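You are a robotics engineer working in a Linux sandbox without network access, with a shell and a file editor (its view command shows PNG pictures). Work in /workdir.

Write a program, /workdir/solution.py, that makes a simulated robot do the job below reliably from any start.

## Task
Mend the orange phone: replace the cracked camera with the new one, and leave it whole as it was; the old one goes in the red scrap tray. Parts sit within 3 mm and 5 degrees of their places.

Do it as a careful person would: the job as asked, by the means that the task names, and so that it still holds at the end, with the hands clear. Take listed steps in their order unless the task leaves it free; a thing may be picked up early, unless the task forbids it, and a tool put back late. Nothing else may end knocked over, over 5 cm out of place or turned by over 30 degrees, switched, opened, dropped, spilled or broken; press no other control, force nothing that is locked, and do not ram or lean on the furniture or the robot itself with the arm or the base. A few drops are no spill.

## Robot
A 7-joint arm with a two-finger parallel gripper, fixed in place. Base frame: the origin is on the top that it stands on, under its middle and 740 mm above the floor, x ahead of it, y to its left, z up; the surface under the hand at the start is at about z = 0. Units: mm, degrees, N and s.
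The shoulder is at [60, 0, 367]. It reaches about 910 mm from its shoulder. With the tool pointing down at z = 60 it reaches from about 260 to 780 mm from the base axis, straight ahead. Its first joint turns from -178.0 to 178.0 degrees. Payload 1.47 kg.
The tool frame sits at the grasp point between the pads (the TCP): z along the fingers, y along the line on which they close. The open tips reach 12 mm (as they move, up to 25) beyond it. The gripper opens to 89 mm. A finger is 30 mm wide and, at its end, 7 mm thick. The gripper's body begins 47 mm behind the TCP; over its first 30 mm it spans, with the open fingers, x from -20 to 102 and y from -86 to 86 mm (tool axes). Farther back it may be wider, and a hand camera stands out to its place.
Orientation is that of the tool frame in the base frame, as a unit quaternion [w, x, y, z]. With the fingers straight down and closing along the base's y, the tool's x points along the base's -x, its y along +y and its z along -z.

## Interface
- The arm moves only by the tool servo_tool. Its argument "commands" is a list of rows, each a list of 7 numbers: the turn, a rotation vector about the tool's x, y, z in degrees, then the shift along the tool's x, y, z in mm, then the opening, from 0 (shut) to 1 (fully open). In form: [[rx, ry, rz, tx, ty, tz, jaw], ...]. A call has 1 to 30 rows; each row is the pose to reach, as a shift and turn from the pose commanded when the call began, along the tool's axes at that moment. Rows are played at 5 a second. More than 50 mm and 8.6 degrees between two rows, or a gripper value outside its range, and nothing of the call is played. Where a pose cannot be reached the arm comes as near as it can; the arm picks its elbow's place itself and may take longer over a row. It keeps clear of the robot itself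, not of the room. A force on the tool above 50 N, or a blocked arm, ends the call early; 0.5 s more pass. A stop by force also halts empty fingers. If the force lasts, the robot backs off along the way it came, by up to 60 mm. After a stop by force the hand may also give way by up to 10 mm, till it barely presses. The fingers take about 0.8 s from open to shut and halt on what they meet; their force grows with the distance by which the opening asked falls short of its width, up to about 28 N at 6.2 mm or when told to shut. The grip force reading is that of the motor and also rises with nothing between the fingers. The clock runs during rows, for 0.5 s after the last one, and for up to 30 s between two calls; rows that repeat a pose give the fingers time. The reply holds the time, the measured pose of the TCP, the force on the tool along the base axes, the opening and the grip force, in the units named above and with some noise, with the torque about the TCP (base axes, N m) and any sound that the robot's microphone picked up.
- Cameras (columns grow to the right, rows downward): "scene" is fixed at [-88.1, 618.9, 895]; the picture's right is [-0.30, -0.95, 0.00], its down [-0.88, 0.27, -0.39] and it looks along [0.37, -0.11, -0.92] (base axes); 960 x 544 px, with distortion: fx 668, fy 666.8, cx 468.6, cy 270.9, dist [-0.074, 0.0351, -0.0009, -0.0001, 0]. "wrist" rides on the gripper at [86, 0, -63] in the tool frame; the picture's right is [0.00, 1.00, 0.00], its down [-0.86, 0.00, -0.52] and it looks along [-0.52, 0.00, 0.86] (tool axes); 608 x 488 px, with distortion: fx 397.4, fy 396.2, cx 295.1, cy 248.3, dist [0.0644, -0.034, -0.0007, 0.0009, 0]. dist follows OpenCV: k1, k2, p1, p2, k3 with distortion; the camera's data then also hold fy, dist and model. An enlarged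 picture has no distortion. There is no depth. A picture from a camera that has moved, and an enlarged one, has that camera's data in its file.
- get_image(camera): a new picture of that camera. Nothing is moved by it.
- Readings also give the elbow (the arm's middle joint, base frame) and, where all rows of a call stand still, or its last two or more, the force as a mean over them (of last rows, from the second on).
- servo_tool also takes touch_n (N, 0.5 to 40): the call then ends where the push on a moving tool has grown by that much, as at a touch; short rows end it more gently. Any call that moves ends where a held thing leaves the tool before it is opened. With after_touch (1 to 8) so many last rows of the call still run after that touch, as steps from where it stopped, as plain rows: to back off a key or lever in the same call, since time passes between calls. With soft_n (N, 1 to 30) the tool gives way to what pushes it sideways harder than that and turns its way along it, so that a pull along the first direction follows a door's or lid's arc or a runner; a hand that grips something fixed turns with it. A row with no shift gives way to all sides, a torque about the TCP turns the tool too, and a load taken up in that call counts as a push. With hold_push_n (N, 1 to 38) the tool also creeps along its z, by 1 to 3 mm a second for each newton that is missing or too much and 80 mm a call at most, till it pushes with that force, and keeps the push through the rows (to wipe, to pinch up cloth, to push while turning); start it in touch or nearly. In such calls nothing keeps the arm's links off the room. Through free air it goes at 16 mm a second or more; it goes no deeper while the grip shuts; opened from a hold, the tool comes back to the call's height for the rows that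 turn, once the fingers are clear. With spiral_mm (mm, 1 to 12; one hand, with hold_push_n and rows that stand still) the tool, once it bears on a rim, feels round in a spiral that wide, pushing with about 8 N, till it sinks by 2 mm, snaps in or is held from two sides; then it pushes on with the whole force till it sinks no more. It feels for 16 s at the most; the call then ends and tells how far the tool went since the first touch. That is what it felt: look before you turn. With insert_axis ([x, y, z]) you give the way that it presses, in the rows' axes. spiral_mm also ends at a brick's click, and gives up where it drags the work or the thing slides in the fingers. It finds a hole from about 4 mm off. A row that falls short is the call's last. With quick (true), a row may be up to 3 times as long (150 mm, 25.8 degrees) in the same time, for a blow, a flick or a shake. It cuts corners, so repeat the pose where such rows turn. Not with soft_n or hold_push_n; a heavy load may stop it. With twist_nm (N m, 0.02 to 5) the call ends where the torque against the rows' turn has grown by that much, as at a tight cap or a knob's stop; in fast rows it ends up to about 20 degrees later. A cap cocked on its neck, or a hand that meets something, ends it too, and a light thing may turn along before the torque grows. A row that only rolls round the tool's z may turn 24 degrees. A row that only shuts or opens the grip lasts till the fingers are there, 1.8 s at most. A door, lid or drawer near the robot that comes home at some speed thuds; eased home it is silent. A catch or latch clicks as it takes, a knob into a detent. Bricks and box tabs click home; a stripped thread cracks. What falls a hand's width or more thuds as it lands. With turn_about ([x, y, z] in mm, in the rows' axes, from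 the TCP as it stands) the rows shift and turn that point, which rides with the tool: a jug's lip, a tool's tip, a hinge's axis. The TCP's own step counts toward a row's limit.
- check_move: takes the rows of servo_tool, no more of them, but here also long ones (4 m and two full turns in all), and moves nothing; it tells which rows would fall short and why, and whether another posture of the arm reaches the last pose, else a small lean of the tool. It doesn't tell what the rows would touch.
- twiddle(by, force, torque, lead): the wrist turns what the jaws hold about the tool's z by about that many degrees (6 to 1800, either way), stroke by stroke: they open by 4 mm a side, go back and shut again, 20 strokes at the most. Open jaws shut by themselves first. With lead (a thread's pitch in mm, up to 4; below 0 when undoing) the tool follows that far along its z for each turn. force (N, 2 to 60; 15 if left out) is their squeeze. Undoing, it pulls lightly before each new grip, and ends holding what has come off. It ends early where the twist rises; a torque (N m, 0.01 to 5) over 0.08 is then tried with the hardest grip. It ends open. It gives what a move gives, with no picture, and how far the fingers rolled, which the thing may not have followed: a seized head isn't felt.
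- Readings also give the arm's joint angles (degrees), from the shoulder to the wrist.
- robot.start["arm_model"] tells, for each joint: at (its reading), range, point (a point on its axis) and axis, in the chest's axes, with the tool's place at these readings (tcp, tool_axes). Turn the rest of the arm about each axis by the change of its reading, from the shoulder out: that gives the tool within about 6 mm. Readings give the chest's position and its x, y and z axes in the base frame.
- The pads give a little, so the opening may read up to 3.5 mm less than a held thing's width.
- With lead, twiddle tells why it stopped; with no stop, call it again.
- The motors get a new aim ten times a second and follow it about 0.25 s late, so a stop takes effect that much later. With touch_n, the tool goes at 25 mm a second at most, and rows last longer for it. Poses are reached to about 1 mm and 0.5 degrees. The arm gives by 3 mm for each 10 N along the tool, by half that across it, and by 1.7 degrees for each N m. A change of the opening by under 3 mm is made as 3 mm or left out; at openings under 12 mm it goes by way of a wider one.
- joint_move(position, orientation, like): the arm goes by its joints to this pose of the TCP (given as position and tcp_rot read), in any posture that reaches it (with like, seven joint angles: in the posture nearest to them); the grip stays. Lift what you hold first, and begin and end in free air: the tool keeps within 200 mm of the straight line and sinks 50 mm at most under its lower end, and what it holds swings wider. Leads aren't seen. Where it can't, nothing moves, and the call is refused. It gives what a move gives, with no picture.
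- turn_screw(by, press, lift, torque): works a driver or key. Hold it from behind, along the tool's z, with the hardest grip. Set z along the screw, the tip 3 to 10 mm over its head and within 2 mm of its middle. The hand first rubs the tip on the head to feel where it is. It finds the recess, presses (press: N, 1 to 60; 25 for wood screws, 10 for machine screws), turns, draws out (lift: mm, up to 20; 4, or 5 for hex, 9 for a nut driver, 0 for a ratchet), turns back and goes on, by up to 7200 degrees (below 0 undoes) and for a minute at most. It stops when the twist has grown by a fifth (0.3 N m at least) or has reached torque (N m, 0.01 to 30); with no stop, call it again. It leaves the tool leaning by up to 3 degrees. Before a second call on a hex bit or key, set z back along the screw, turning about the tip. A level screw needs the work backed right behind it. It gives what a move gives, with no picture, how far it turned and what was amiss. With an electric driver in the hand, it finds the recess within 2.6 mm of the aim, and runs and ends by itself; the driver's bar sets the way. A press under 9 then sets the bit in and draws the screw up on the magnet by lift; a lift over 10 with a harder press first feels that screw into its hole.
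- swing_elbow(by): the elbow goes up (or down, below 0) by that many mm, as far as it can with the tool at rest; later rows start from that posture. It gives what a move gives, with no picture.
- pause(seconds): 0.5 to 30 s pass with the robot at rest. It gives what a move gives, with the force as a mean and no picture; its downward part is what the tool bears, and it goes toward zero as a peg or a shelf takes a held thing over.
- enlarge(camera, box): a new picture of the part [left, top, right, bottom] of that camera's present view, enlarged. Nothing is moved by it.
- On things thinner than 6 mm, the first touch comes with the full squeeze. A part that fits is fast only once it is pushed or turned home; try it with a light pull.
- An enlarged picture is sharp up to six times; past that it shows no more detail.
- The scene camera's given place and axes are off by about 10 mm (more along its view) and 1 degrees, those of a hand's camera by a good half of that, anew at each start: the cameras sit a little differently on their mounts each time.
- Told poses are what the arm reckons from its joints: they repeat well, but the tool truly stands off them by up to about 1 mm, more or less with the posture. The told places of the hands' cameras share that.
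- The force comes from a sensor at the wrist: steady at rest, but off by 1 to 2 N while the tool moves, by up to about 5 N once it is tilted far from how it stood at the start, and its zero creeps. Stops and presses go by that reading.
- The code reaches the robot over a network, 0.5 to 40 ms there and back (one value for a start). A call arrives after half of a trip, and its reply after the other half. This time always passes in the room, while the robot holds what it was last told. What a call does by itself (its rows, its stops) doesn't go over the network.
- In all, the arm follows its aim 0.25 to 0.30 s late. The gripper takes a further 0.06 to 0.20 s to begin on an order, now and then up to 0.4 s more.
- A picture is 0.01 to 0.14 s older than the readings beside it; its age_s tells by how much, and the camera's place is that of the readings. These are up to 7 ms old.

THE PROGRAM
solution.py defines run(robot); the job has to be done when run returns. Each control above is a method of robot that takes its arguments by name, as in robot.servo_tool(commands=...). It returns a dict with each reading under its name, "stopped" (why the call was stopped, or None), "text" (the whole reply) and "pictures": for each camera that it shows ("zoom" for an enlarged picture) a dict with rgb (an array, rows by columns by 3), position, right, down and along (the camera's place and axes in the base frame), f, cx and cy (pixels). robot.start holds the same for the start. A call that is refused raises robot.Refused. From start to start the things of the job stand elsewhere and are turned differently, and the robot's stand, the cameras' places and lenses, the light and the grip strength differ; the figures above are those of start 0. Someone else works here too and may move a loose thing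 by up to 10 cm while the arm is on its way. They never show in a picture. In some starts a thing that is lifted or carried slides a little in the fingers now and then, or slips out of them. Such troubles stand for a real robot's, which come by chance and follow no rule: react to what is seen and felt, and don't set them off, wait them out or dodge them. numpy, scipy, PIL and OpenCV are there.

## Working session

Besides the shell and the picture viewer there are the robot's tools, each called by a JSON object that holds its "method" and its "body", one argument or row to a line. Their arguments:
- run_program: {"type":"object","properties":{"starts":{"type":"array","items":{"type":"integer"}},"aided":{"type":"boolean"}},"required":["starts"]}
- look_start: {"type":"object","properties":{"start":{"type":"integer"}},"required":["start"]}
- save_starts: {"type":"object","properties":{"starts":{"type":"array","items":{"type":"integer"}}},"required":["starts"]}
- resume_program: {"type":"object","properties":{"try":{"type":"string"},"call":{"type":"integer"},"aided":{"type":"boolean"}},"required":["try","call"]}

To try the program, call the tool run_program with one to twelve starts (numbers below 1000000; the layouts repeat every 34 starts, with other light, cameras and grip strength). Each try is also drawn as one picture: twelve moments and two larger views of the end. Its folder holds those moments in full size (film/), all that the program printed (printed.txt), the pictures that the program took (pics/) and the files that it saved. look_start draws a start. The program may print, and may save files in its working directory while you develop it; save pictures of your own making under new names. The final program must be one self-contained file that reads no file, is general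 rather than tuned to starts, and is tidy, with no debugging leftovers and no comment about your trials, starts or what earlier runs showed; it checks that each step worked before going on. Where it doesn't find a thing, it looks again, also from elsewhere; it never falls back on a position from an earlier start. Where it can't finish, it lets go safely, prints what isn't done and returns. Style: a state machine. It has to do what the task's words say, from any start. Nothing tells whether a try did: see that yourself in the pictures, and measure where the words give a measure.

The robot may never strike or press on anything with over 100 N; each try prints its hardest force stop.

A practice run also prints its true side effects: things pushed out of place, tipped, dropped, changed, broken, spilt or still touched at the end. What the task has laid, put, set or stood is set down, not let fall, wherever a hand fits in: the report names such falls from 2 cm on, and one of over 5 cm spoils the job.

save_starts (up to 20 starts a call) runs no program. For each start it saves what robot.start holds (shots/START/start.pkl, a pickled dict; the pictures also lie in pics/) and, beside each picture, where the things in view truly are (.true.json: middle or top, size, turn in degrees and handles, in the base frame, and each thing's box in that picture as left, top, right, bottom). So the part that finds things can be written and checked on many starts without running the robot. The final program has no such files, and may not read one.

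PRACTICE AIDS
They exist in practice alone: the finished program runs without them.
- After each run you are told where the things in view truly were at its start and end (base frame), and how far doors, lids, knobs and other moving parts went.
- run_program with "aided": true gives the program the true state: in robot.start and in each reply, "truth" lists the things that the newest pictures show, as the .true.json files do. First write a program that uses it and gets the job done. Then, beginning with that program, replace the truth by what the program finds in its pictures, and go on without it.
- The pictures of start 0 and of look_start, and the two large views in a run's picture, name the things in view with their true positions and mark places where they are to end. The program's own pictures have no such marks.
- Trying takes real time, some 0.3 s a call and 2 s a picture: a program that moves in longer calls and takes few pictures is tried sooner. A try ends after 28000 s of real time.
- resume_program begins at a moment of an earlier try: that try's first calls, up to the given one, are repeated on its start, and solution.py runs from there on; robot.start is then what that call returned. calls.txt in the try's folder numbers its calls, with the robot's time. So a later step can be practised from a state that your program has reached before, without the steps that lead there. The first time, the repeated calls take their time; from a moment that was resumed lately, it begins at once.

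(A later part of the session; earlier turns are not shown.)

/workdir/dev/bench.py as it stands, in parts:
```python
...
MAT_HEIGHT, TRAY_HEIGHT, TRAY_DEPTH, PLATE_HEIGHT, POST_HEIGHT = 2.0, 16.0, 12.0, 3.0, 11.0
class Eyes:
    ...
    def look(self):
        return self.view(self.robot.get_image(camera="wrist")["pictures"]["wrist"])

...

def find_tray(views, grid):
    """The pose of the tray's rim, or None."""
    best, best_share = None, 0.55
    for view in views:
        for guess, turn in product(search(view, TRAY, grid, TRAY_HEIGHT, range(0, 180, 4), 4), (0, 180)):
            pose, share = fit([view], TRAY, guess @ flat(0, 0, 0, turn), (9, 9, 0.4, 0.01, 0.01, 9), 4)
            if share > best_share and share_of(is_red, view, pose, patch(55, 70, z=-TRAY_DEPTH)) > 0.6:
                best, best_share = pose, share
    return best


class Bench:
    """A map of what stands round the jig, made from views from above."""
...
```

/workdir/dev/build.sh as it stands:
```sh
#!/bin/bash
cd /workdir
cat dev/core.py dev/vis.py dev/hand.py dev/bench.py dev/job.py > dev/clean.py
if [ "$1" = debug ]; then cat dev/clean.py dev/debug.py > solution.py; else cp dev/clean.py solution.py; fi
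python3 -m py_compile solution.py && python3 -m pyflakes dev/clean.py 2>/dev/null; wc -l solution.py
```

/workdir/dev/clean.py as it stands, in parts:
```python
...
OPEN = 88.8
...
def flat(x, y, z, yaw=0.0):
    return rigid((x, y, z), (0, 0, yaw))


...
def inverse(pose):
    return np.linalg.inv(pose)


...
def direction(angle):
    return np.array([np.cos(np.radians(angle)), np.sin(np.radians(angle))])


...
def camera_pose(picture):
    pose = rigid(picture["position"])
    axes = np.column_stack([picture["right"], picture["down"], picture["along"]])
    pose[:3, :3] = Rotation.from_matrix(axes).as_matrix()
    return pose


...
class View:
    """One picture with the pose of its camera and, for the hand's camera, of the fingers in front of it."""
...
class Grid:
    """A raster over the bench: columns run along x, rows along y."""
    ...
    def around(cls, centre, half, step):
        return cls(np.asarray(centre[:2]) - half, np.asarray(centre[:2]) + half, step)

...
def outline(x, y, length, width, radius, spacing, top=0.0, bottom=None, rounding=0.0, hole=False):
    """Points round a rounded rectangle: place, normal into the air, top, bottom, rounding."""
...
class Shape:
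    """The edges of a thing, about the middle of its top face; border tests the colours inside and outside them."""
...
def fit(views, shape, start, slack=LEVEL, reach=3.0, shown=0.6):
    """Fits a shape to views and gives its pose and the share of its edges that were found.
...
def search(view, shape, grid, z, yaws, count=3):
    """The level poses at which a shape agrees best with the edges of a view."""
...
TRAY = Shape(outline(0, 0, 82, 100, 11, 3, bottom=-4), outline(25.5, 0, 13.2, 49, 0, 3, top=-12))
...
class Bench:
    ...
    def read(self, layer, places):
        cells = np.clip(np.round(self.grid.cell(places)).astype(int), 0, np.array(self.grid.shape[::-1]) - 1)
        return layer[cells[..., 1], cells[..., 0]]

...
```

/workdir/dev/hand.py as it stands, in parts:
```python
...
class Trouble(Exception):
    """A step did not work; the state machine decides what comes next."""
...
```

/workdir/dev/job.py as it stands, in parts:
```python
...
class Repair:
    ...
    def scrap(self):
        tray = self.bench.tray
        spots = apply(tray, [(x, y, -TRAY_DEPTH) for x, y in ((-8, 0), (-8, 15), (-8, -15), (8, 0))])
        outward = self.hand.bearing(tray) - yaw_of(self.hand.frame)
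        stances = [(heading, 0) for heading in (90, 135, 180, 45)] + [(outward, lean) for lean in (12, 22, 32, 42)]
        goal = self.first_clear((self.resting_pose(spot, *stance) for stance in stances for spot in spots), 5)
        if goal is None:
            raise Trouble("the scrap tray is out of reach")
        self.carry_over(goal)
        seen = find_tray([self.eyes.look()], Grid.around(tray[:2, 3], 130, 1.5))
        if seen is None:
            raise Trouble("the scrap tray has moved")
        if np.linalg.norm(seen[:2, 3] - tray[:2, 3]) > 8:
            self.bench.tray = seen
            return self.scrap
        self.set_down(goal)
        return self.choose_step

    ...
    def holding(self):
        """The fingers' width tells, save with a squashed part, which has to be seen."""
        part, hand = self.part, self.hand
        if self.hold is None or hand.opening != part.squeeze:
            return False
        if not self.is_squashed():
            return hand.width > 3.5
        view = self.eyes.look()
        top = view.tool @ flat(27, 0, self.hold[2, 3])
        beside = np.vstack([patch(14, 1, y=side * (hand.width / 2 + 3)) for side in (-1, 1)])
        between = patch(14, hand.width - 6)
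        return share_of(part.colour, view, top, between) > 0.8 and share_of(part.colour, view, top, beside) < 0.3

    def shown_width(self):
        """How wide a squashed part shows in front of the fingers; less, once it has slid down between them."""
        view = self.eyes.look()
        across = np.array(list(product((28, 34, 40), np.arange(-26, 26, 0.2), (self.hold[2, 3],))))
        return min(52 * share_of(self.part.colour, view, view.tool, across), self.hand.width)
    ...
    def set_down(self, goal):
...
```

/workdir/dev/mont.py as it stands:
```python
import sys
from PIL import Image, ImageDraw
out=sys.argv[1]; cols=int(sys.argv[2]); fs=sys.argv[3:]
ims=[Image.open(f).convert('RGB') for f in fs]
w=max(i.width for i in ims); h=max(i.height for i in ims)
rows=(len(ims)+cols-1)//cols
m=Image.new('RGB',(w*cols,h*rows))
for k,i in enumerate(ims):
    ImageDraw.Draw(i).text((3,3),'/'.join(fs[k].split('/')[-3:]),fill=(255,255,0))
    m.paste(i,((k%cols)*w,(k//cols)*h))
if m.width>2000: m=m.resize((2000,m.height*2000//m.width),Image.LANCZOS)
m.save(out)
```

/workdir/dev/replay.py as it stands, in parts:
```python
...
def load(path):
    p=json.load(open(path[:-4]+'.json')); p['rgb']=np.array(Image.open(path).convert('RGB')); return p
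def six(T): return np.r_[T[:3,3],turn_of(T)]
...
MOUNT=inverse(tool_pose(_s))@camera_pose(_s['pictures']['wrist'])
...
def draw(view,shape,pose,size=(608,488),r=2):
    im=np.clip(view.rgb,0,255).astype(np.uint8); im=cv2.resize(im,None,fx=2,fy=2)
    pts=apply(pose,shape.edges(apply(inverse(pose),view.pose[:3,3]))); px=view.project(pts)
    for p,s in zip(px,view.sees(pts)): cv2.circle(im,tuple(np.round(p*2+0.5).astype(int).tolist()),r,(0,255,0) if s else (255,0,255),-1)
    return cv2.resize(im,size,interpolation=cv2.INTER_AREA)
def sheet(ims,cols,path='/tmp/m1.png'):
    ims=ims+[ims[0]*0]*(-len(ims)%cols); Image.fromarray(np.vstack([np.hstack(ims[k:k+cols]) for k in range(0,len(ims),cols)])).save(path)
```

```bash
cd /workdir && cat > dev/t9.py <<'E'
exec(open('/workdir/dev/replay.py').read())
C=pickle.load(open('/tmp/ta.pkl','rb'))+pickle.load(open('/tmp/tb.pkl','rb')); C.sort(key=lambda c:c['file'])
def V(c,f,w=OPEN):
    p=load(f); told=inverse(c['frame'])@camera_pose(p)
    return View(p,told@c['error'],told@inverse(MOUNT),w,c['gains'])
E
cat > /tmp/x.py <<'E'
exec(open('/workdir/dev/t9.py').read())
print(len(C))
ims=[]
for c in [c for c in C if c['run'].startswith('075')][:12]:
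    v=V(c,c['file'],12); pose,share=fit([v],TRAY,c['tray'],(9,9,0.4,0.01,0.01,9),4)
    p2,s2=fit([v],TRAY,c['tray'],(9,9,4,0.01,0.01,9),4)
    print(c['run'],round(share,2),six(inverse(c['tray'])@pose),round(s2,2),six(inverse(c['tray'])@p2))
    ims.append(draw(v,TRAY,pose,(1216,976))[150:750,200:1000].copy())
sheet([ims[k] for k in (0,2,5,6)],2)
E
python3 /tmp/x.py
```

```text
61
075_start20 0.76 [-0.03 -1.78 -0.17 -0.   -0.   -0.05] 0.67 [ 0.47 -1.6  -0.95  0.   -0.   -0.03]
075_start21 0.79 [-1.37 -1.36 -0.14  0.    0.    0.  ] 0.65 [-0.6  -2.11 -2.66 -0.    0.   -0.04]
075_start22 0.62 [-2.15  0.81 -0.06  0.   -0.    0.15] 0.63 [-1.94  0.97 -0.52  0.   -0.    0.12]
075_start22 0.54 [-2.45 -0.82  0.09  0.   -0.    0.02] 0.52 [-0.83  0.39 -3.36 -0.   -0.    0.08]
075_start22 0.51 [-1.71 -0.33 -0.11  0.    0.    0.  ] 0.69 [-0.75  0.38 -2.16  0.   -0.   -0.02]
075_start23 0.5 [-1.77 -0.66 -0.4   0.   -0.   -0.2 ] 0.63 [-2.43 -1.17 -2.19 -0.    0.   -0.14]
075_start24 0.68 [ 0.13  0.01 -1.21 -0.    0.   -0.06] 0.71 [ 0.04  0.01 -1.41 -0.   -0.   -0.05]
075_start24 0.66 [-2.28  0.28 -1.35 -0.    0.   -0.21] 0.64 [-2.33  0.29 -1.69 -0.   -0.   -0.04]
075_start24 0.67 [ 0.32  0.3  -1.18 -0.    0.   -0.12] 0.68 [ 0.23  0.31 -1.37 -0.   -0.   -0.1 ]
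075_start25 0.65 [ 0.13 -1.39  0.12 -0.   -0.   -0.14] 0.66 [ 0.13 -1.38  0.16 -0.   -0.   -0.13]
075_start26 0.64 [ 2.    1.27 -0.01 -0.   -0.    0.08] 0.74 [ 2.72  1.59 -1.99  0.   -0.    0.03]
075_start27 0.68 [-0.31 -0.44  0.36  0.   -0.   -0.13] 0.79 [ 1.08 -0.38 -1.42  0.   -0.   -0.17]
```

View /tmp/m1.png

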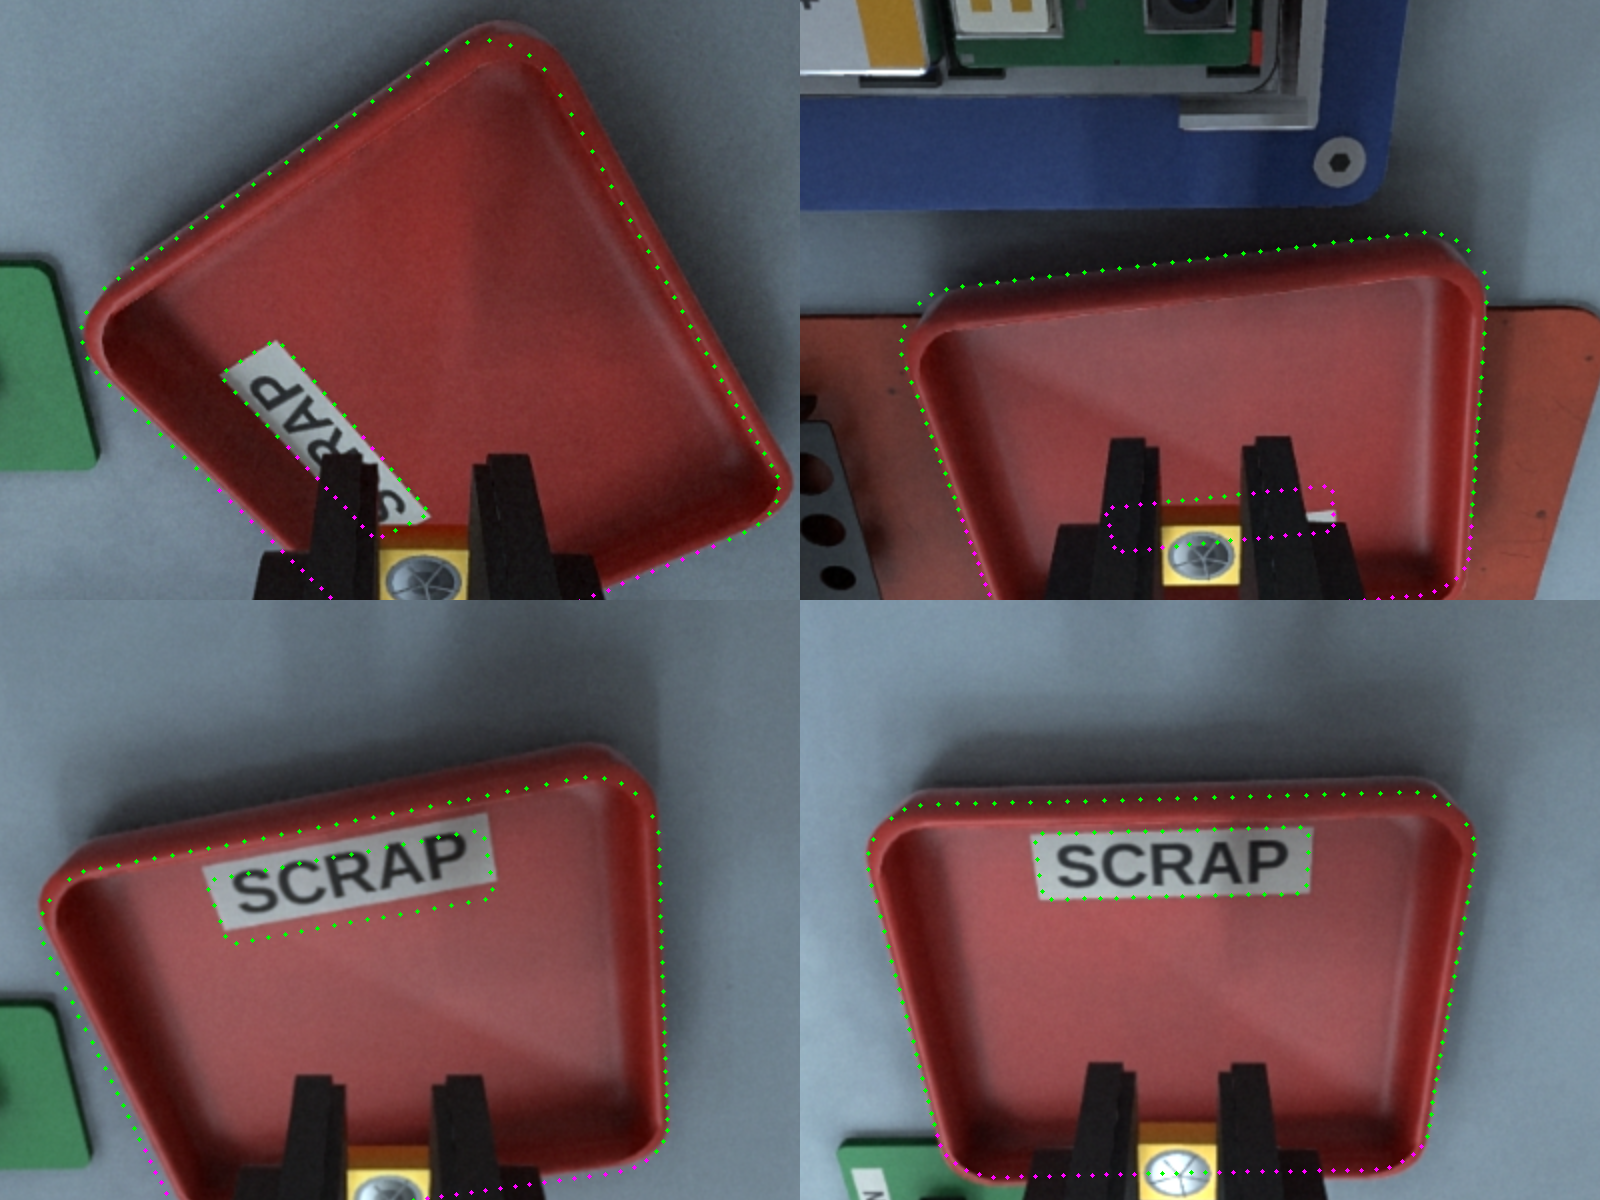

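```bash
cd /workdir && cat > /tmp/x.py <<'E'
exec(open('/workdir/dev/t9.py').read())
rng=np.random.default_rng(0)
VS=[V(c,c['file'],12) for c in C]
def ev(shape,name,slack=(9,9,0.4,0.01,0.01,9),reach=4,neg=True):
    pos=[];off=[];ng=[]
    for c,v in zip(C,VS):
        pose,share=fit([v],shape,c['tray'],slack,reach); pos.append(share); off.append(np.linalg.norm(pose[:2,3]-c['tray'][:2,3]))
        for k in range(3 if neg else 0):
            g=c['tray']@flat(*(rng.uniform(15,70)*direction(rng.uniform(0,360))),0,rng.choice([0,rng.uniform(-30,30)]))
            p,s=fit([v],shape,g,slack,reach); ng.append(s)
    print(name,'pos',np.percentile(pos,[0,5,25,50,75]),'off',np.percentile(off,[50,90,100]),'neg',np.percentile(ng,[50,90,97,100]) if neg else '',flush=True)
ev(TRAY,'as is')
ev(TRAY,'z free',(9,9,3,0.01,0.01,9))
for b in (-7,-9,-11):
    ev(Shape(outline(0,0,82,100,11,3,bottom=b),outline(25.5,0,13.2,49,0,3,top=-12)),f'bottom {b}',neg=False)
E
time python3 /tmp/x.py; python3 - <<'E'
import json,glob
for f in glob.glob('/workdir/shots/0/pics/*.true.json'):
    for t in json.load(open(f)):
        if 'tray' in str(t.get('name','')): print(t)
E
```

```text
as is pos [0.5  0.52 0.63 0.68 0.75] off [1.42 2.3  2.95] neg [0.12 0.22 0.25 0.48]
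z free pos [0.46 0.56 0.65 0.71 0.75] off [1.38 2.58 3.5 ] neg [0.12 0.26 0.35 0.53]
bottom -7 pos [0.56 0.57 0.66 0.73 0.79] off [1.7  2.62 2.92] neg 
bottom -9 pos [0.54 0.62 0.72 0.76 0.85] off [1.58 2.37 2.71] neg 
bottom -11 pos [0.51 0.59 0.74 0.8  0.87] off [1.38 2.11 3.07] neg 
real	0m27.264s
user	0m27.063s
sys	0m0.223s
Traceback (most recent call last):
  File "<stdin>", line 4, in <module>
AttributeError: 'str' object has no attribute 'get'
```

```bash
cd /workdir && sed -n 60,90p dev/debug.py; grep -h -i "trouble" runs/0{66,67,71,74}_*/log.txt | sed 's/[0-9]\+//g' | sort | uniq -c | sort -rn | head -30
python3 - <<'E'
import glob,os
from PIL import Image, ImageDraw
for s in (25,27):
    fs=sorted(glob.glob(f'/workdir/runs/075_start{s}/pics/*zoom*.png'),key=lambda f:int(os.path.basename(f).split('_')[0]))
    cols=12; w,h=160,128
    m=Image.new('RGB',(cols*w,((len(fs)+cols-1)//cols)*h))
    for k,f in enumerate(fs):
        im=Image.open(f).convert('RGB').resize((w,h),Image.LANCZOS)
        ImageDraw.Draw(im).text((2,2),os.path.basename(f).split('_')[0],fill=(255,255,0))
        m.paste(im,((k%cols)*w,(k//cols)*h))
    m.save(f'/tmp/z{s}.png')
a,b=Image.open('/tmp/z25.png'),Image.open('/tmp/z27.png')
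m=Image.new('RGB',(a.width,a.height+b.height+10)); m.paste(a,(0,0)); m.paste(b,(0,a.height+10)); m.save('/tmp/z.png')
E
```

```text
        name = state.__name__
        if name not in ('choose_step', 'deliver'): _log(name, rep.part.name, 'call', r.n, 't', rep.hand.reading.get('time_s'))
        try:
            state = state()
        except (Trouble, robot.Refused) as trouble:
            rep.trouble = trouble; state = rep.recover; troubles += 'forced' not in str(trouble)
            _log('!!', r.n, trouble)
            if 'forced' not in str(trouble): print(r.n, name, str(trouble)[:130])
            if troubles >= MAX_TROUBLES: print('debug stop'); break
        except Exception:
            _log(_tb.format_exc()); print(_tb.format_exc()[-900:]); break
    print('calls', r.n, 't', rep.hand.reading.get('time_s'), 'real', round(_time.time() - t0))
MAX_TROUBLES = 5grep: runs/071_*/log.txt: No such file or directory
```

View /tmp/z.png

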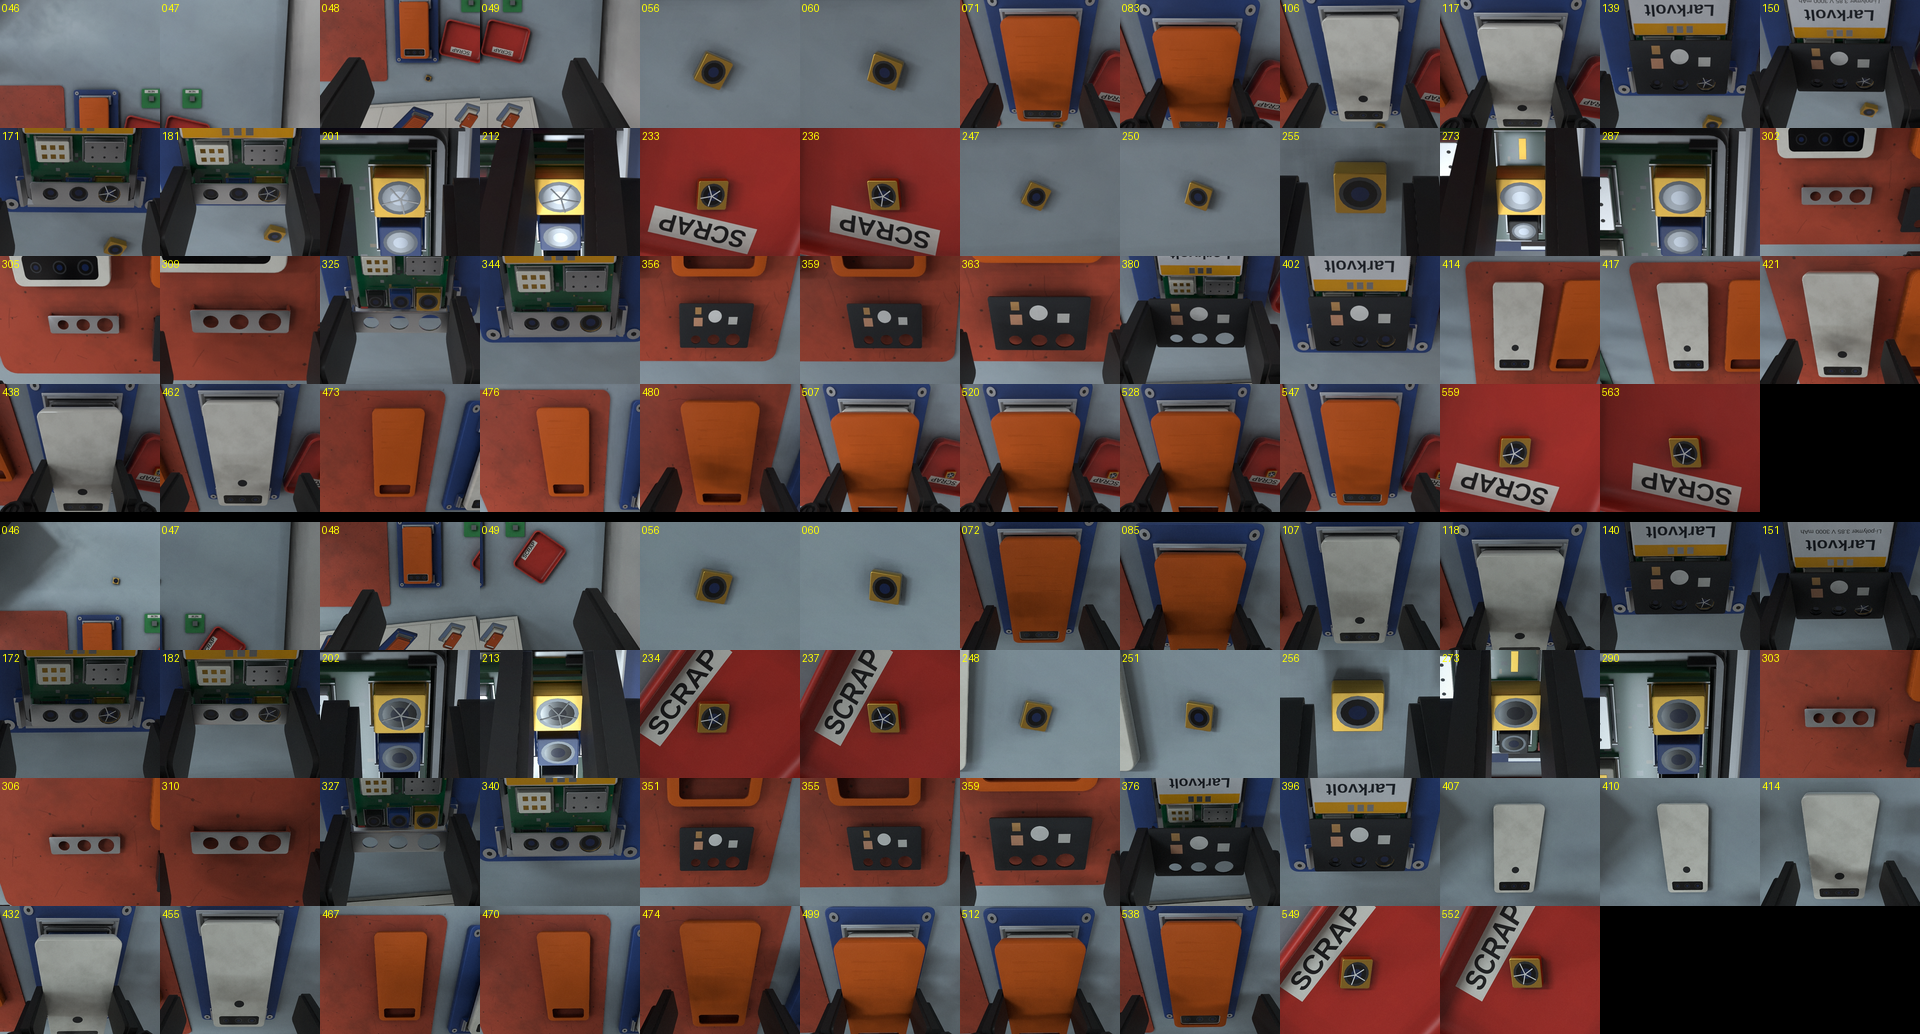

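```bash
cd /workdir && grep -h '^!!' runs/0{61,62,66,67,74}_*/log.txt | sed 's/[0-9]\+//g' | cut -c1-110 | sort | uniq -c | sort -rn | head -30; echo; for f in runs/074_*/log.txt runs/067_*/log.txt; do echo -n "$f: "; awk '/^seat /{p=$2" "$3} /insert/{printf "%s:%s ", substr(p,1,4), $NF}' $f; echo; done
```

```text
      7 !!  a move was cut short (stopped in row : the arm was blocked (arm near the robot's body); the commanded pose
      4 !!  the rear shell is not where it was
      4 !!  the cracked camera does not show
      3 !!  the lens bracket is not where it was
      3 !!  the bumper case is not where it was
      2 !!  the new camera is not where it was
      2 !!  the new camera does not sit right
      2 !!  the fingers missed the new camera
      2 !!  the bumper case was lost on the way
      2 !!  a move was cut short (stopped in row : the held thing left the tool; the commanded pose is now the measure
      1 !!  the bumper case slid in the fingers

runs/074_start102/log.txt: new :True lens:True top :True rear:True bump:True 
runs/074_start111/log.txt: new :True lens:True top :True rear:True bump:True 
runs/074_start114/log.txt: new :True lens:True top :True rear:True bump:True 
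runs/074_start115/log.txt: new :True lens:True top :True rear:True bump:True 
runs/074_start116/log.txt: new :True lens:True top :True rear:True bump:True 
runs/074_start117/log.txt: new :True lens:True top :True rear:True bump:True 
runs/074_start118/log.txt: new :True lens:True top :True rear:True bump:True 
runs/074_start119/log.txt: new :True lens:True top :True rear:True bump:True 
runs/074_start120/log.txt: new :True lens:True top :True rear:True bump:True 
runs/074_start121/log.txt: new :True lens:True top :True rear:True bump:True 
runs/074_start136/log.txt: new :True lens:True top :True rear:True bump:True 
runs/074_start137/log.txt: new :True lens:True top :True rear:True bump:True 
runs/067_start104/log.txt: new :True lens:True top :True rear:True bump:True 
runs/067_start105/log.txt: new :True lens:True top :True rear:True bump:True 
runs/067_start106/log.txt: new :True lens:True top :True rear:True bump:True 
runs/067_start107/log.txt: new :True lens:True top :True rear:True bump:True 
runs/067_start108/log.txt: new :True lens:True top :True rear:True bump:True 
runs/067_start109/log.txt: new :True lens:True top :True rear:True bump:True 
runs/067_start110/log.txt: new :True lens:True top :True rear:True bump:True 
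runs/067_start111/log.txt: new :True new :True lens:True top :True rear:True bump:True 
runs/067_start112/log.txt: new :True lens:True top :True rear:True bump:True 
runs/067_start113/log.txt: new :True lens:True top :True rear:True bump:True 
runs/067_start114/log.txt: 
runs/067_start86/log.txt: new :True lens:True top :True rear:True bump:True 
```

```bash
cd /workdir && for s in 25 27; do echo "== $s"; tail -85 runs/075_start$s/calls.txt | awk '{printf "%s:%s:%s ", $1,$2,substr($4,1,3)}'; echo; done; python3 dev/mont.py /tmp/m1.png 3 runs/075_start25/pics/{507,520,528}_zoom.png runs/075_start27/pics/{499,512,538}_zoom.png
```

```text
== 25
431:551.4:ser 432:553.2:ser 433:553.9:ser 434:553.9:enl 435:555.0:ser 436:556.2:ser 437:557.3:ser 438:558.5:ser 439:559.6:ser 440:560.8:ser 441:561.9:ser 442:563.1:ser 443:564.6:ser 444:565.6:ser 445:565.6:get 446:565.6:get 447:567.4:ser 448:567.4:get 449:567.4:get 450:571.4:ser 451:573.8:ser 452:573.8:get 453:574.5:ser 454:574.5:get 455:575.5:ser 456:575.5:get 457:578.9:ser 458:579.9:ser 459:580.6:ser 460:580.6:enl 461:581.5:ser 462:582.6:ser 463:584.0:ser 464:594.8:ser 465:596.0:ser 466:597.3:ser 467:598.6:ser 468:600.0:ser 469:600.8:ser 470:601.5:ser 471:602.3:ser 472:602.3:enl 473:603.1:ser 474:604.3:ser 475:605.7:ser 476:616.5:ser 477:617.6:ser 478:619.2:ser 479:619.9:ser 480:619.9:enl 481:620.8:ser 482:621.7:ser 483:622.9:ser 484:624.1:ser 485:632.5:ser 486:633.6:ser 487:635.1:ser 488:636.7:ser 489:638.3:ser 490:639.8:ser 491:641.0:ser 492:642.3:ser 493:643.7:ser 494:645.5:ser 495:647.2:ser 496:648.6:ser 497:649.3:ser 498:649.3:enl 499:650.7:ser 500:653.1:ser 501:653.1:get 502:655.1:ser 503:655.1:get 504:659.4:ser 505:660.1:ser 506:660.9:ser 507:660.9:get 508:662.7:ser 509:663.4:ser 510:663.4:enl 511:665.1:ser 512:665.8:ser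 513:665.8:enl 514:668.4:ser 515:669.1:ser 
== 27
420:549.0:ser 421:549.0:enl 422:549.9:ser 423:550.7:ser 424:550.7:enl 425:553.5:ser 426:555.3:ser 427:556.1:ser 428:556.1:enl 429:557.0:ser 430:558.1:ser 431:559.3:ser 432:560.5:ser 433:561.7:ser 434:562.9:ser 435:564.2:ser 436:565.2:ser 437:565.2:get 438:565.3:get 439:567.1:ser 440:567.1:get 441:567.1:get 442:571.1:ser 443:573.5:ser 444:573.5:get 445:574.3:ser 446:574.3:get 447:576.0:ser 448:576.0:get 449:579.6:ser 450:580.6:ser 451:581.3:ser 452:581.4:enl 453:582.2:ser 454:583.2:ser 455:584.2:ser 456:585.1:ser 457:586.1:ser 458:587.3:ser 459:588.6:ser 460:595.3:ser 461:596.5:ser 462:598.5:ser 463:599.3:ser 464:600.0:ser 465:600.1:enl 466:600.9:ser 467:601.9:ser 468:602.9:ser 469:603.8:ser 470:605.0:ser 471:606.2:ser 472:607.1:ser 473:612.5:ser 474:613.6:ser 475:615.2:ser 476:616.8:ser 477:618.4:ser 478:619.9:ser 479:621.5:ser 480:623.1:ser 481:624.7:ser 482:625.9:ser 483:627.2:ser 484:628.6:ser 485:630.2:ser 486:632.0:ser 487:633.3:ser 488:634.1:ser 489:634.1:enl 490:635.6:ser 491:638.0:ser 492:638.0:get 493:640.0:ser 494:640.0:get 495:644.3:ser 496:645.0:ser 497:645.1:get 498:647.1:ser 499:647.9:ser 500:647.9:enl 501:649.7:ser 502:650.5:ser 503:650.5:enl 504:653.3:ser 
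```

View /tmp/m1.png

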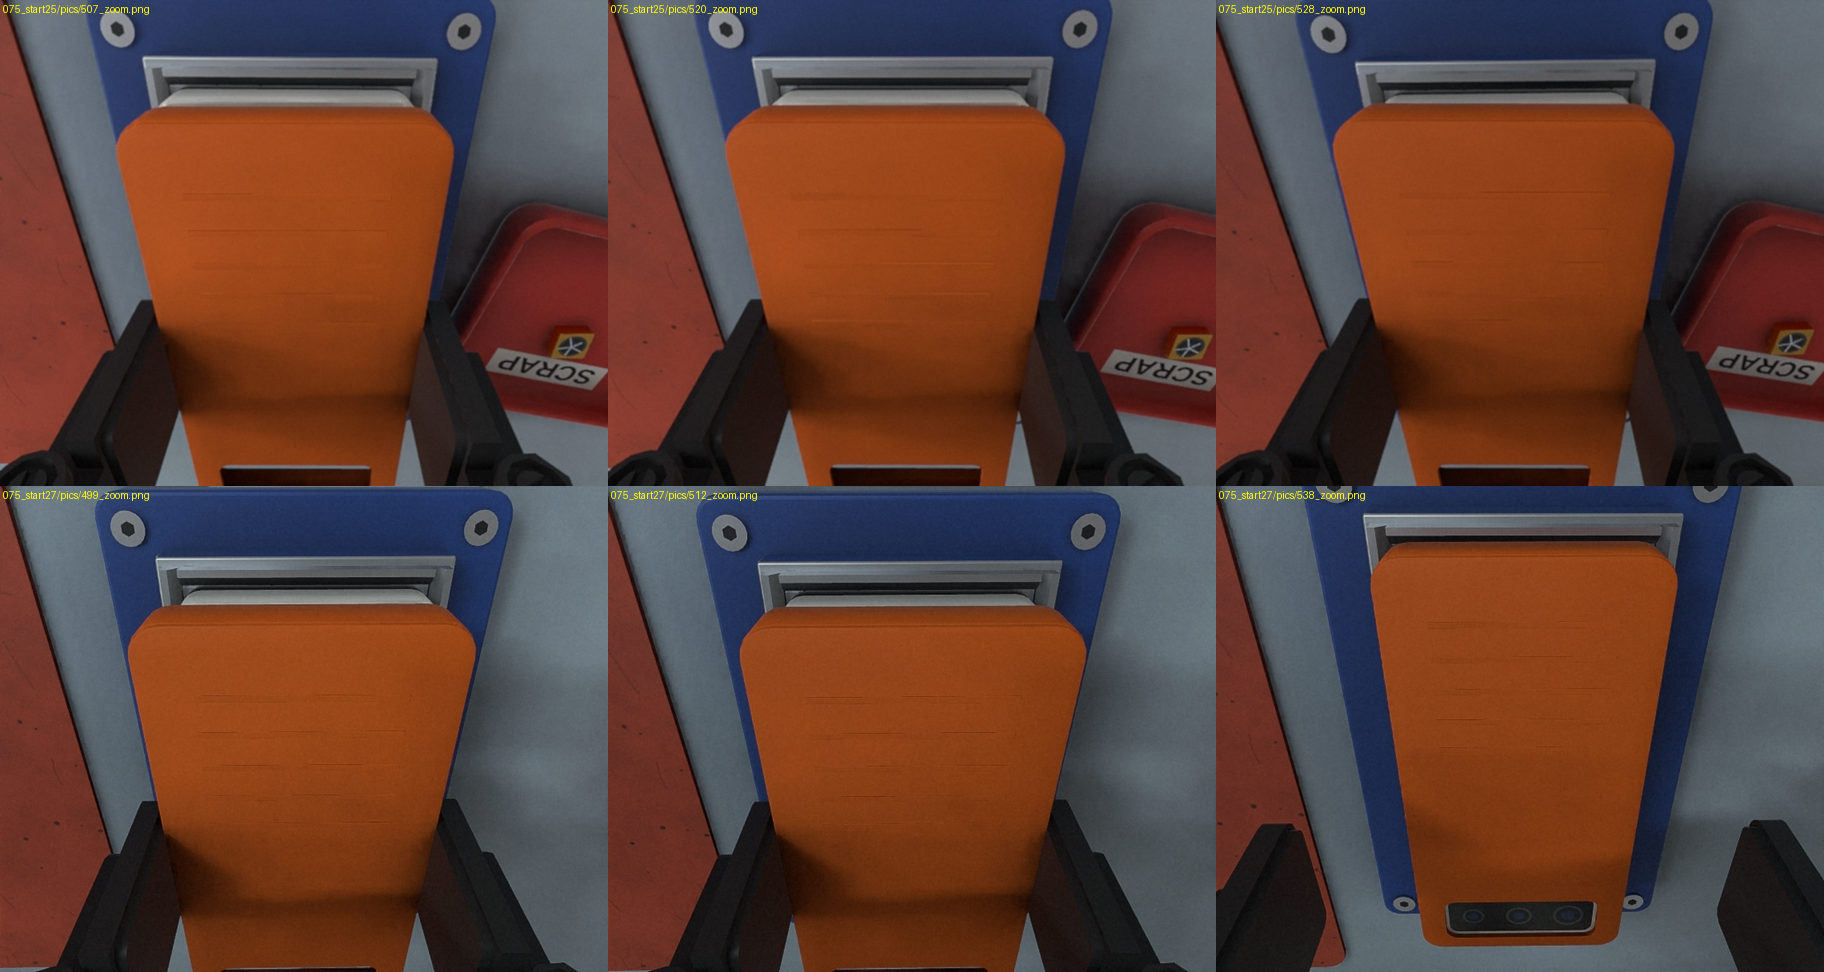

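```bash
cd /workdir && cp dev/job.py dev/job_v9b.py && cp dev/bench.py dev/bench_v9.py && python3 - <<'E'
p='/workdir/dev/job.py'; s=open(p).read()
old='''        seen = find_tray([self.eyes.look()], Grid.around(tray[:2, 3], 130, 1.5))
        if seen is None:
            raise Trouble("the scrap tray has moved")
        if np.linalg.norm(seen[:2, 3] - tray[:2, 3]) > 8:
            self.bench.tray = seen
            return self.scrap
        self.set_down(goal)
'''
new='''        view = self.eyes.look()
        if fit_tray(view, tray)[1] < 0.36:
            seen = find_tray([view], Grid.around(tray[:2, 3], 130, 1.5))
            if seen is None:
                raise Trouble("the scrap tray has moved")
            self.bench.tray = seen
            if np.linalg.norm(seen[:2, 3] - tray[:2, 3]) > 8:
                return self.scrap
        self.set_down(goal)
'''
assert old in s; open(p,'w').write(s.replace(old,new))
p='/workdir/dev/bench.py'; s=open(p).read()
old='''def find_tray(views, grid):'''
new='''def fit_tray(view, guess):
    return fit([view], TRAY, guess, (9, 9, 0.4, 0.01, 0.01, 9), 4)


def find_tray(views, grid):'''
s=s.replace(old,new)
old2='fit([view], TRAY, guess @ flat(0, 0, 0, turn), (9, 9, 0.4, 0.01, 0.01, 9), 4)'
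assert old2 in s
s=s.replace(old2,'fit_tray(view, guess @ flat(0, 0, 0, turn))')
open(p,'w').write(s)
E
cat > /tmp/x.py <<'E'
exec(open('/workdir/dev/t9.py').read())
sh=[]
for c in C[::2]:
    vs=[V(c,f) for f in c['over']]
    best=0
    for v in vs:
        for guess,t in product(search(v,TRAY,Bench.grid,TRAY_HEIGHT,range(0,180,4),4),(0,180)):
            p,s=fit_tray(v,guess@flat(0,0,0,t))
            if np.linalg.norm(p[:2,3]-c['tray'][:2,3])<6: best=max(best,s)
    sh.append(best)
print('overview shares',np.sort(sh))
E
python3 /tmp/x.py; dev/build.sh debug; grep -n -B2 -A22 '^seat bumper' runs/074_start102/log.txt | cut -c1-220
```

```text
overview shares [0.65 0.66 0.67 0.72 0.74 0.78 0.78 0.8  0.81 0.83 0.85 0.85 0.85 0.88 0.88 0.92 0.92 0.94 0.94 0.94 0.94 0.95 0.95 0.96 0.96 0.96 0.96 0.96 0.96 0.99 0.99]
1833 solution.py
155-    refit 465 [  -9.6 -129.4   13.    -0.    -0.    -0.1] share 0.51 moved [-1.2  0.1 -0.  -0.  -0.  -0. ] truth [  -8.5 -128.9    7.7] top 13.0 yaw 0.1 tilt 0
156-    grip 477 tool [  -9.8 -129.3   25.9] head 180 w 44.4 hold [-0.1 -0.1 13. ]
157:seat bumper case call 481 t 628.8
158-    jig [-0.4  0.1 -0.2  0. ] [ 108.   45.  -37.  109.   41.   41. -133.]
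159-    refit 492 [ 0.6 -0.2 53.6  0.   0.3 -0.1] share 0.77 moved [ 0.3 -0.3 -0.1  0.   0.3 -0.1] truth [ 1.7  0.1 48. ] top 54.0 yaw 0.1 tilt 0
160-     # 498 {'touch_n': 2.5} [-0.7  0.6 55.2] F [0.7 0.3 0.4] w 61.7  stopped in row 3: touch
161-     # 499 {'hold_push_n': 6, 'spiral_mm': 3} [ 0.4  0.3 47.6] F [1.3 0.  5.8] w 61.7  stopped in row 3: it sank and bears again, or is held from two sides
162-    insert 500 home [-0.7  0.4 46.4] -179.8 at [ 0.4  0.4 47.6] -179.7 True
163-     # 501 {'hold_push_n': 8, 'soft_n': 2} [ 0.3  0.7 47.7] F [-0.8 -1.7  6.6] w 61.7  
164-     # 502 {'hold_push_n': 14, 'soft_n': 2} [ 0.2  0.8 47.6] F [-1.2 -2.3 12.4] w 61.7  
165-     # 503 {'hold_push_n': 20, 'soft_n': 2} [ 0.1  0.7 47.5] F [-1.1 -2.4 18.5] w 61.7  
166-     # 504 {'hold_push_n': 26, 'soft_n': 2} [-0.   0.7 46.3] F [-0.9 -2.7 24. ] w 61.7 snap 
167-     # 505 {'hold_push_n': 14, 'soft_n': 2} [-0.   0.7 46.3] F [ 1.2  2.2 15.6] w 61.7  
168-     # 506 {'hold_push_n': 2, 'soft_n': 2} [-0.   0.7 46.3] F [2.  3.1 5.1] w 61.7  
169-    release 510 [ 0.4  0.2 36.   0.   0.   0.2]
170-check_seat bumper case call 510 t 681.4
171-    refit 513 [-1.2 -0.1 36.8  0.  -0.3  0.1] share 0.99 moved [-1.  -0.   0.6 -0.  -0.3 -0.1] truth [ 0.7  0.1 31. ] top 37.0 yaw 0.1 tilt 0
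172-    jig [ 0.  0. -0.  0.] [ 110.   40.  -39.  110.   36.   43. -130.]
173-    survey 521 tray [ 56.3 144.4  15.5  -0.    0.    0. ]
174-final_check cracked camera call 521 t 694.5
175-    inspect_camera 527 [ 47.9 144.2   8.1] -> [ 48.3 144.1   7.9   0.    0.   -0.1] up truth [ 48.5 144.2   6. ] top 9.0 yaw 0.1 tilt 0
```

```bash
cd /workdir && cat > dev/margins.py <<'E'
import glob,re,collections,sys,numpy as np
D=collections.defaultdict(list)
for pat in sys.argv[1:]:
  for f in sorted(glob.glob(f'/workdir/runs/{pat}_*/log.txt')):
    st=None;k=0
    for l in open(f):
        m=re.match(r'^([a-z_]+) (.*) call \d+',l)
        if m: st=(m.group(1),m.group(2));k=0;continue
        m=re.match(r'\s+refit (\d+) .* share ([\d.]+)',l)
        if m: D[st+(k if st[0]=='pull_off' else 0,)].append((float(m.group(2)),f.split('/')[-2],m.group(1)));k+=1
for k,v in sorted(D.items()):
    v.sort(); print(k,len(v),'median',v[len(v)//2][0],' low:',[(a,b[:3]+b[9:],c) for a,b,c in v[:5] if a<0.66])
E
python3 dev/margins.py 061 062 066 067 074
```

```text
('check_seat', 'bumper case', 0) 45 median 0.94  low: []
('check_seat', 'lens bracket', 0) 46 median 0.89  low: []
('check_seat', 'new camera', 0) 48 median 1.0  low: [(0.38, '067111', '287')]
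('check_seat', 'rear shell', 0) 46 median 0.97  low: []
('check_seat', 'top shield', 0) 46 median 0.94  low: []
('pick_up', 'bumper case', 0) 51 median 0.61  low: [(0.11, '06168', '469'), (0.14, '067111', '600'), (0.47, '062102', '604'), (0.51, '074102', '465'), (0.52, '067110', '443')]
('pick_up', 'cracked camera', 0) 3 median 0.99  low: []
('pick_up', 'lens bracket', 0) 49 median 1.0  low: [(0.02, '06170', '279'), (0.23, '06175', '319'), (0.23, '067104', '274')]
('pick_up', 'new camera', 0) 69 median 1.0  low: [(0.0, '074116', '262'), (0.03, '067105', '222')]
('pick_up', 'rear shell', 0) 52 median 0.97  low: [(0.0, '074117', '384'), (0.02, '06173', '386'), (0.05, '06278', '382'), (0.14, '06181', '432')]
('pick_up', 'top shield', 0) 46 median 0.93  low: []
('pull_off', 'bumper case', 0) 47 median 0.94  low: []
('pull_off', 'bumper case', 1) 47 median 0.87  low: []
('pull_off', 'cracked camera', 0) 47 median 0.99  low: []
('pull_off', 'cracked camera', 1) 47 median 0.97  low: []
('pull_off', 'lens bracket', 0) 47 median 0.85  low: []
('pull_off', 'lens bracket', 1) 47 median 0.92  low: []
('pull_off', 'rear shell', 0) 47 median 0.97  low: []
('pull_off', 'rear shell', 1) 47 median 0.94  low: []
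('pull_off', 'top shield', 0) 47 median 0.94  low: []
('pull_off', 'top shield', 1) 47 median 0.92  low: []
('seat', 'bumper case', 0) 49 median 0.8  low: [(0.56, '067105', '498')]
('seat', 'lens bracket', 0) 46 median 0.77  low: [(0.61, '067106', '282'), (0.64, '06172', '288'), (0.64, '06279', '295'), (0.65, '06185', '395')]
('seat', 'new camera', 0) 51 median 0.97  low: []
('seat', 'rear shell', 0) 47 median 0.94  low: [(0.63, '06169', '410')]
('seat', 'top shield', 0) 46 median 0.96  low: []
```

{"method": "run_program", "body": {
  "starts": [25,27,24,22],
  "aided": true
}}

```text
start 25: the program ran to its end; ended at 627 s after 495 calls; force stops 0; side effects: none; picture: runs/076_start25/film.png
truly, at the start (base frame, mm): opened chassis middle [523.0, 141.0, 23.0], turned -135.0 degrees; rear shell middle [523.0, 141.0, 30.0], turned -135.0 degrees; new camera middle [626.0, 72.0, 2.0], turned -157.0 degrees; bumper case middle [523.0, 141.0, 31.0], turned -135.0 degrees; red scrap tray top [621.0, 198.0, 4.0], turned -149.0 degrees; contact plate middle [309.0, -210.0, 19.0], turned -133.0 degrees; round cell middle [259.0, -146.0, 35.0], turned -85.0 degrees; repair leaflet middle [701.0, -75.0, 133.0], turned -131.0 degrees; round cell middle [230.0, -176.0, 35.0], turned 15.0 degrees; charger board middle [228.0, -291.0, 19.0], turned -137.0 degrees; round cell middle [200.0, -206.0, 35.0], turned 115.0 degrees; power bank leaflet middle [299.0, -505.0, 133.0], turned -135.0 degrees; round cell middle [223.0, -110.0, 35.0], turned -135.0 degrees; round cell middle [193.0, -139.0, 35.0], turned -35.0 degrees; round cell middle [170.0, -236.0, 35.0], turned -145.0 degrees; round cell middle [163.0, -169.0, 35.0], turned 65.0 degrees
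truly, at the end (base frame, mm): opened chassis middle [523.0, 141.0, 23.0], turned -135.0 degrees; rear shell middle [523.0, 141.0, 30.0], turned -134.0 degrees; bumper case middle [523.0, 141.0, 31.0], turned -134.0 degrees; cracked camera middle [624.0, 188.0, 6.0], turned -135.0 degrees; red scrap tray top [621.0, 198.0, 4.0], turned -149.0 degrees; scrap tray middle [621.0, 198.0, 8.0], turned -149.0 degrees; repair leaflet middle [701.0, -75.0, 133.0], turned -131.0 degrees
calls 495 t 627.5 real 524

start 27: the program ran to its end; ended at 632 s after 491 calls; force stops 0; side effects: none; picture: runs/076_start27/film.png
truly, at the start (base frame, mm): rear shell middle [417.0, 106.0, 30.0], turned -135.0 degrees; new camera middle [335.0, 243.0, 2.0], turned -145.0 degrees; bumper case middle [417.0, 106.0, 31.0], turned -135.0 degrees; red scrap tray top [550.0, 228.0, 4.0], turned 101.0 degrees; repair leaflet middle [560.0, -134.0, 133.0], turned -129.0 degrees; scrap tray middle [550.0, 228.0, 8.0], turned 101.0 degrees
truly, at the end (base frame, mm): rear shell middle [417.0, 106.0, 30.0], turned -135.0 degrees; bumper case middle [417.0, 106.0, 31.0], turned -135.0 degrees; cracked camera middle [542.0, 228.0, 6.0], turned -135.0 degrees; red scrap tray top [550.0, 228.0, 4.0], turned 101.0 degrees; scrap tray middle [550.0, 228.0, 8.0], turned 101.0 degrees; repair leaflet middle [560.0, -134.0, 133.0], turned -129.0 degrees
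calls 491 t 632.1 real 514

start 24: the program ran to its end; ended at 638 s after 509 calls; force stops 0; side effects: none; picture: runs/076_start24/film.png
truly, at the start (base frame, mm): opened chassis middle [417.0, 106.0, 23.0], turned -135.0 degrees; rear shell middle [417.0, 106.0, 30.0], turned -135.0 degrees; new camera middle [466.0, 174.0, 2.0], turned -164.0 degrees; bumper case middle [417.0, 106.0, 31.0], turned -135.0 degrees; red scrap tray top [550.0, 244.0, 4.0], turned -43.0 degrees; scrap tray middle [550.0, 244.0, 8.0], turned -43.0 degrees; repair leaflet middle [558.0, -115.0, 133.0], turned -130.0 degrees; round cell middle [117.0, -145.0, 35.0], turned -135.0 degrees; round cell middle [153.0, -182.0, 35.0], turned -85.0 degrees
truly, at the end (base frame, mm): opened chassis middle [417.0, 106.0, 23.0], turned -135.0 degrees; rear shell middle [417.0, 106.0, 30.0], turned -135.0 degrees; bumper case middle [417.0, 106.0, 31.0], turned -135.0 degrees; cracked camera middle [544.0, 238.0, 6.0], turned -135.0 degrees; red scrap tray top [550.0, 244.0, 4.0], turned -43.0 degrees; repair leaflet middle [558.0, -115.0, 133.0], turned -130.0 degrees; scrap tray middle [550.0, 244.0, 8.0], turned -43.0 degrees
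calls 509 t 637.7 real 521

start 22: the program ran to its end; ended at 627 s after 500 calls; force stops 0; side effects: none; picture: runs/076_start22/film.png
truly, at the start (base frame, mm): opened chassis middle [488.0, 106.0, 23.0], turned -135.0 degrees; rear shell middle [488.0, 106.0, 30.0], turned -135.0 degrees; new camera middle [439.0, 169.0, 14.0], turned 35.0 degrees; bumper case middle [488.0, 106.0, 31.0], turned -135.0 degrees; red scrap tray top [451.0, -4.0, 6.0], turned 142.0 degrees
truly, at the end (base frame, mm): rear shell middle [488.0, 106.0, 30.0], turned -135.0 degrees; bumper case middle [488.0, 106.0, 31.0], turned -135.0 degrees; cracked camera middle [456.0, 4.0, 8.0], turned -135.0 degrees; red scrap tray top [451.0, -4.0, 6.0], turned 142.0 degrees; scrap tray middle [451.0, -4.0, 10.0], turned 142.0 degrees; repair leaflet middle [638.0, -111.0, 133.0], turned -129.0 degrees
calls 500 t 626.6 real 510
```

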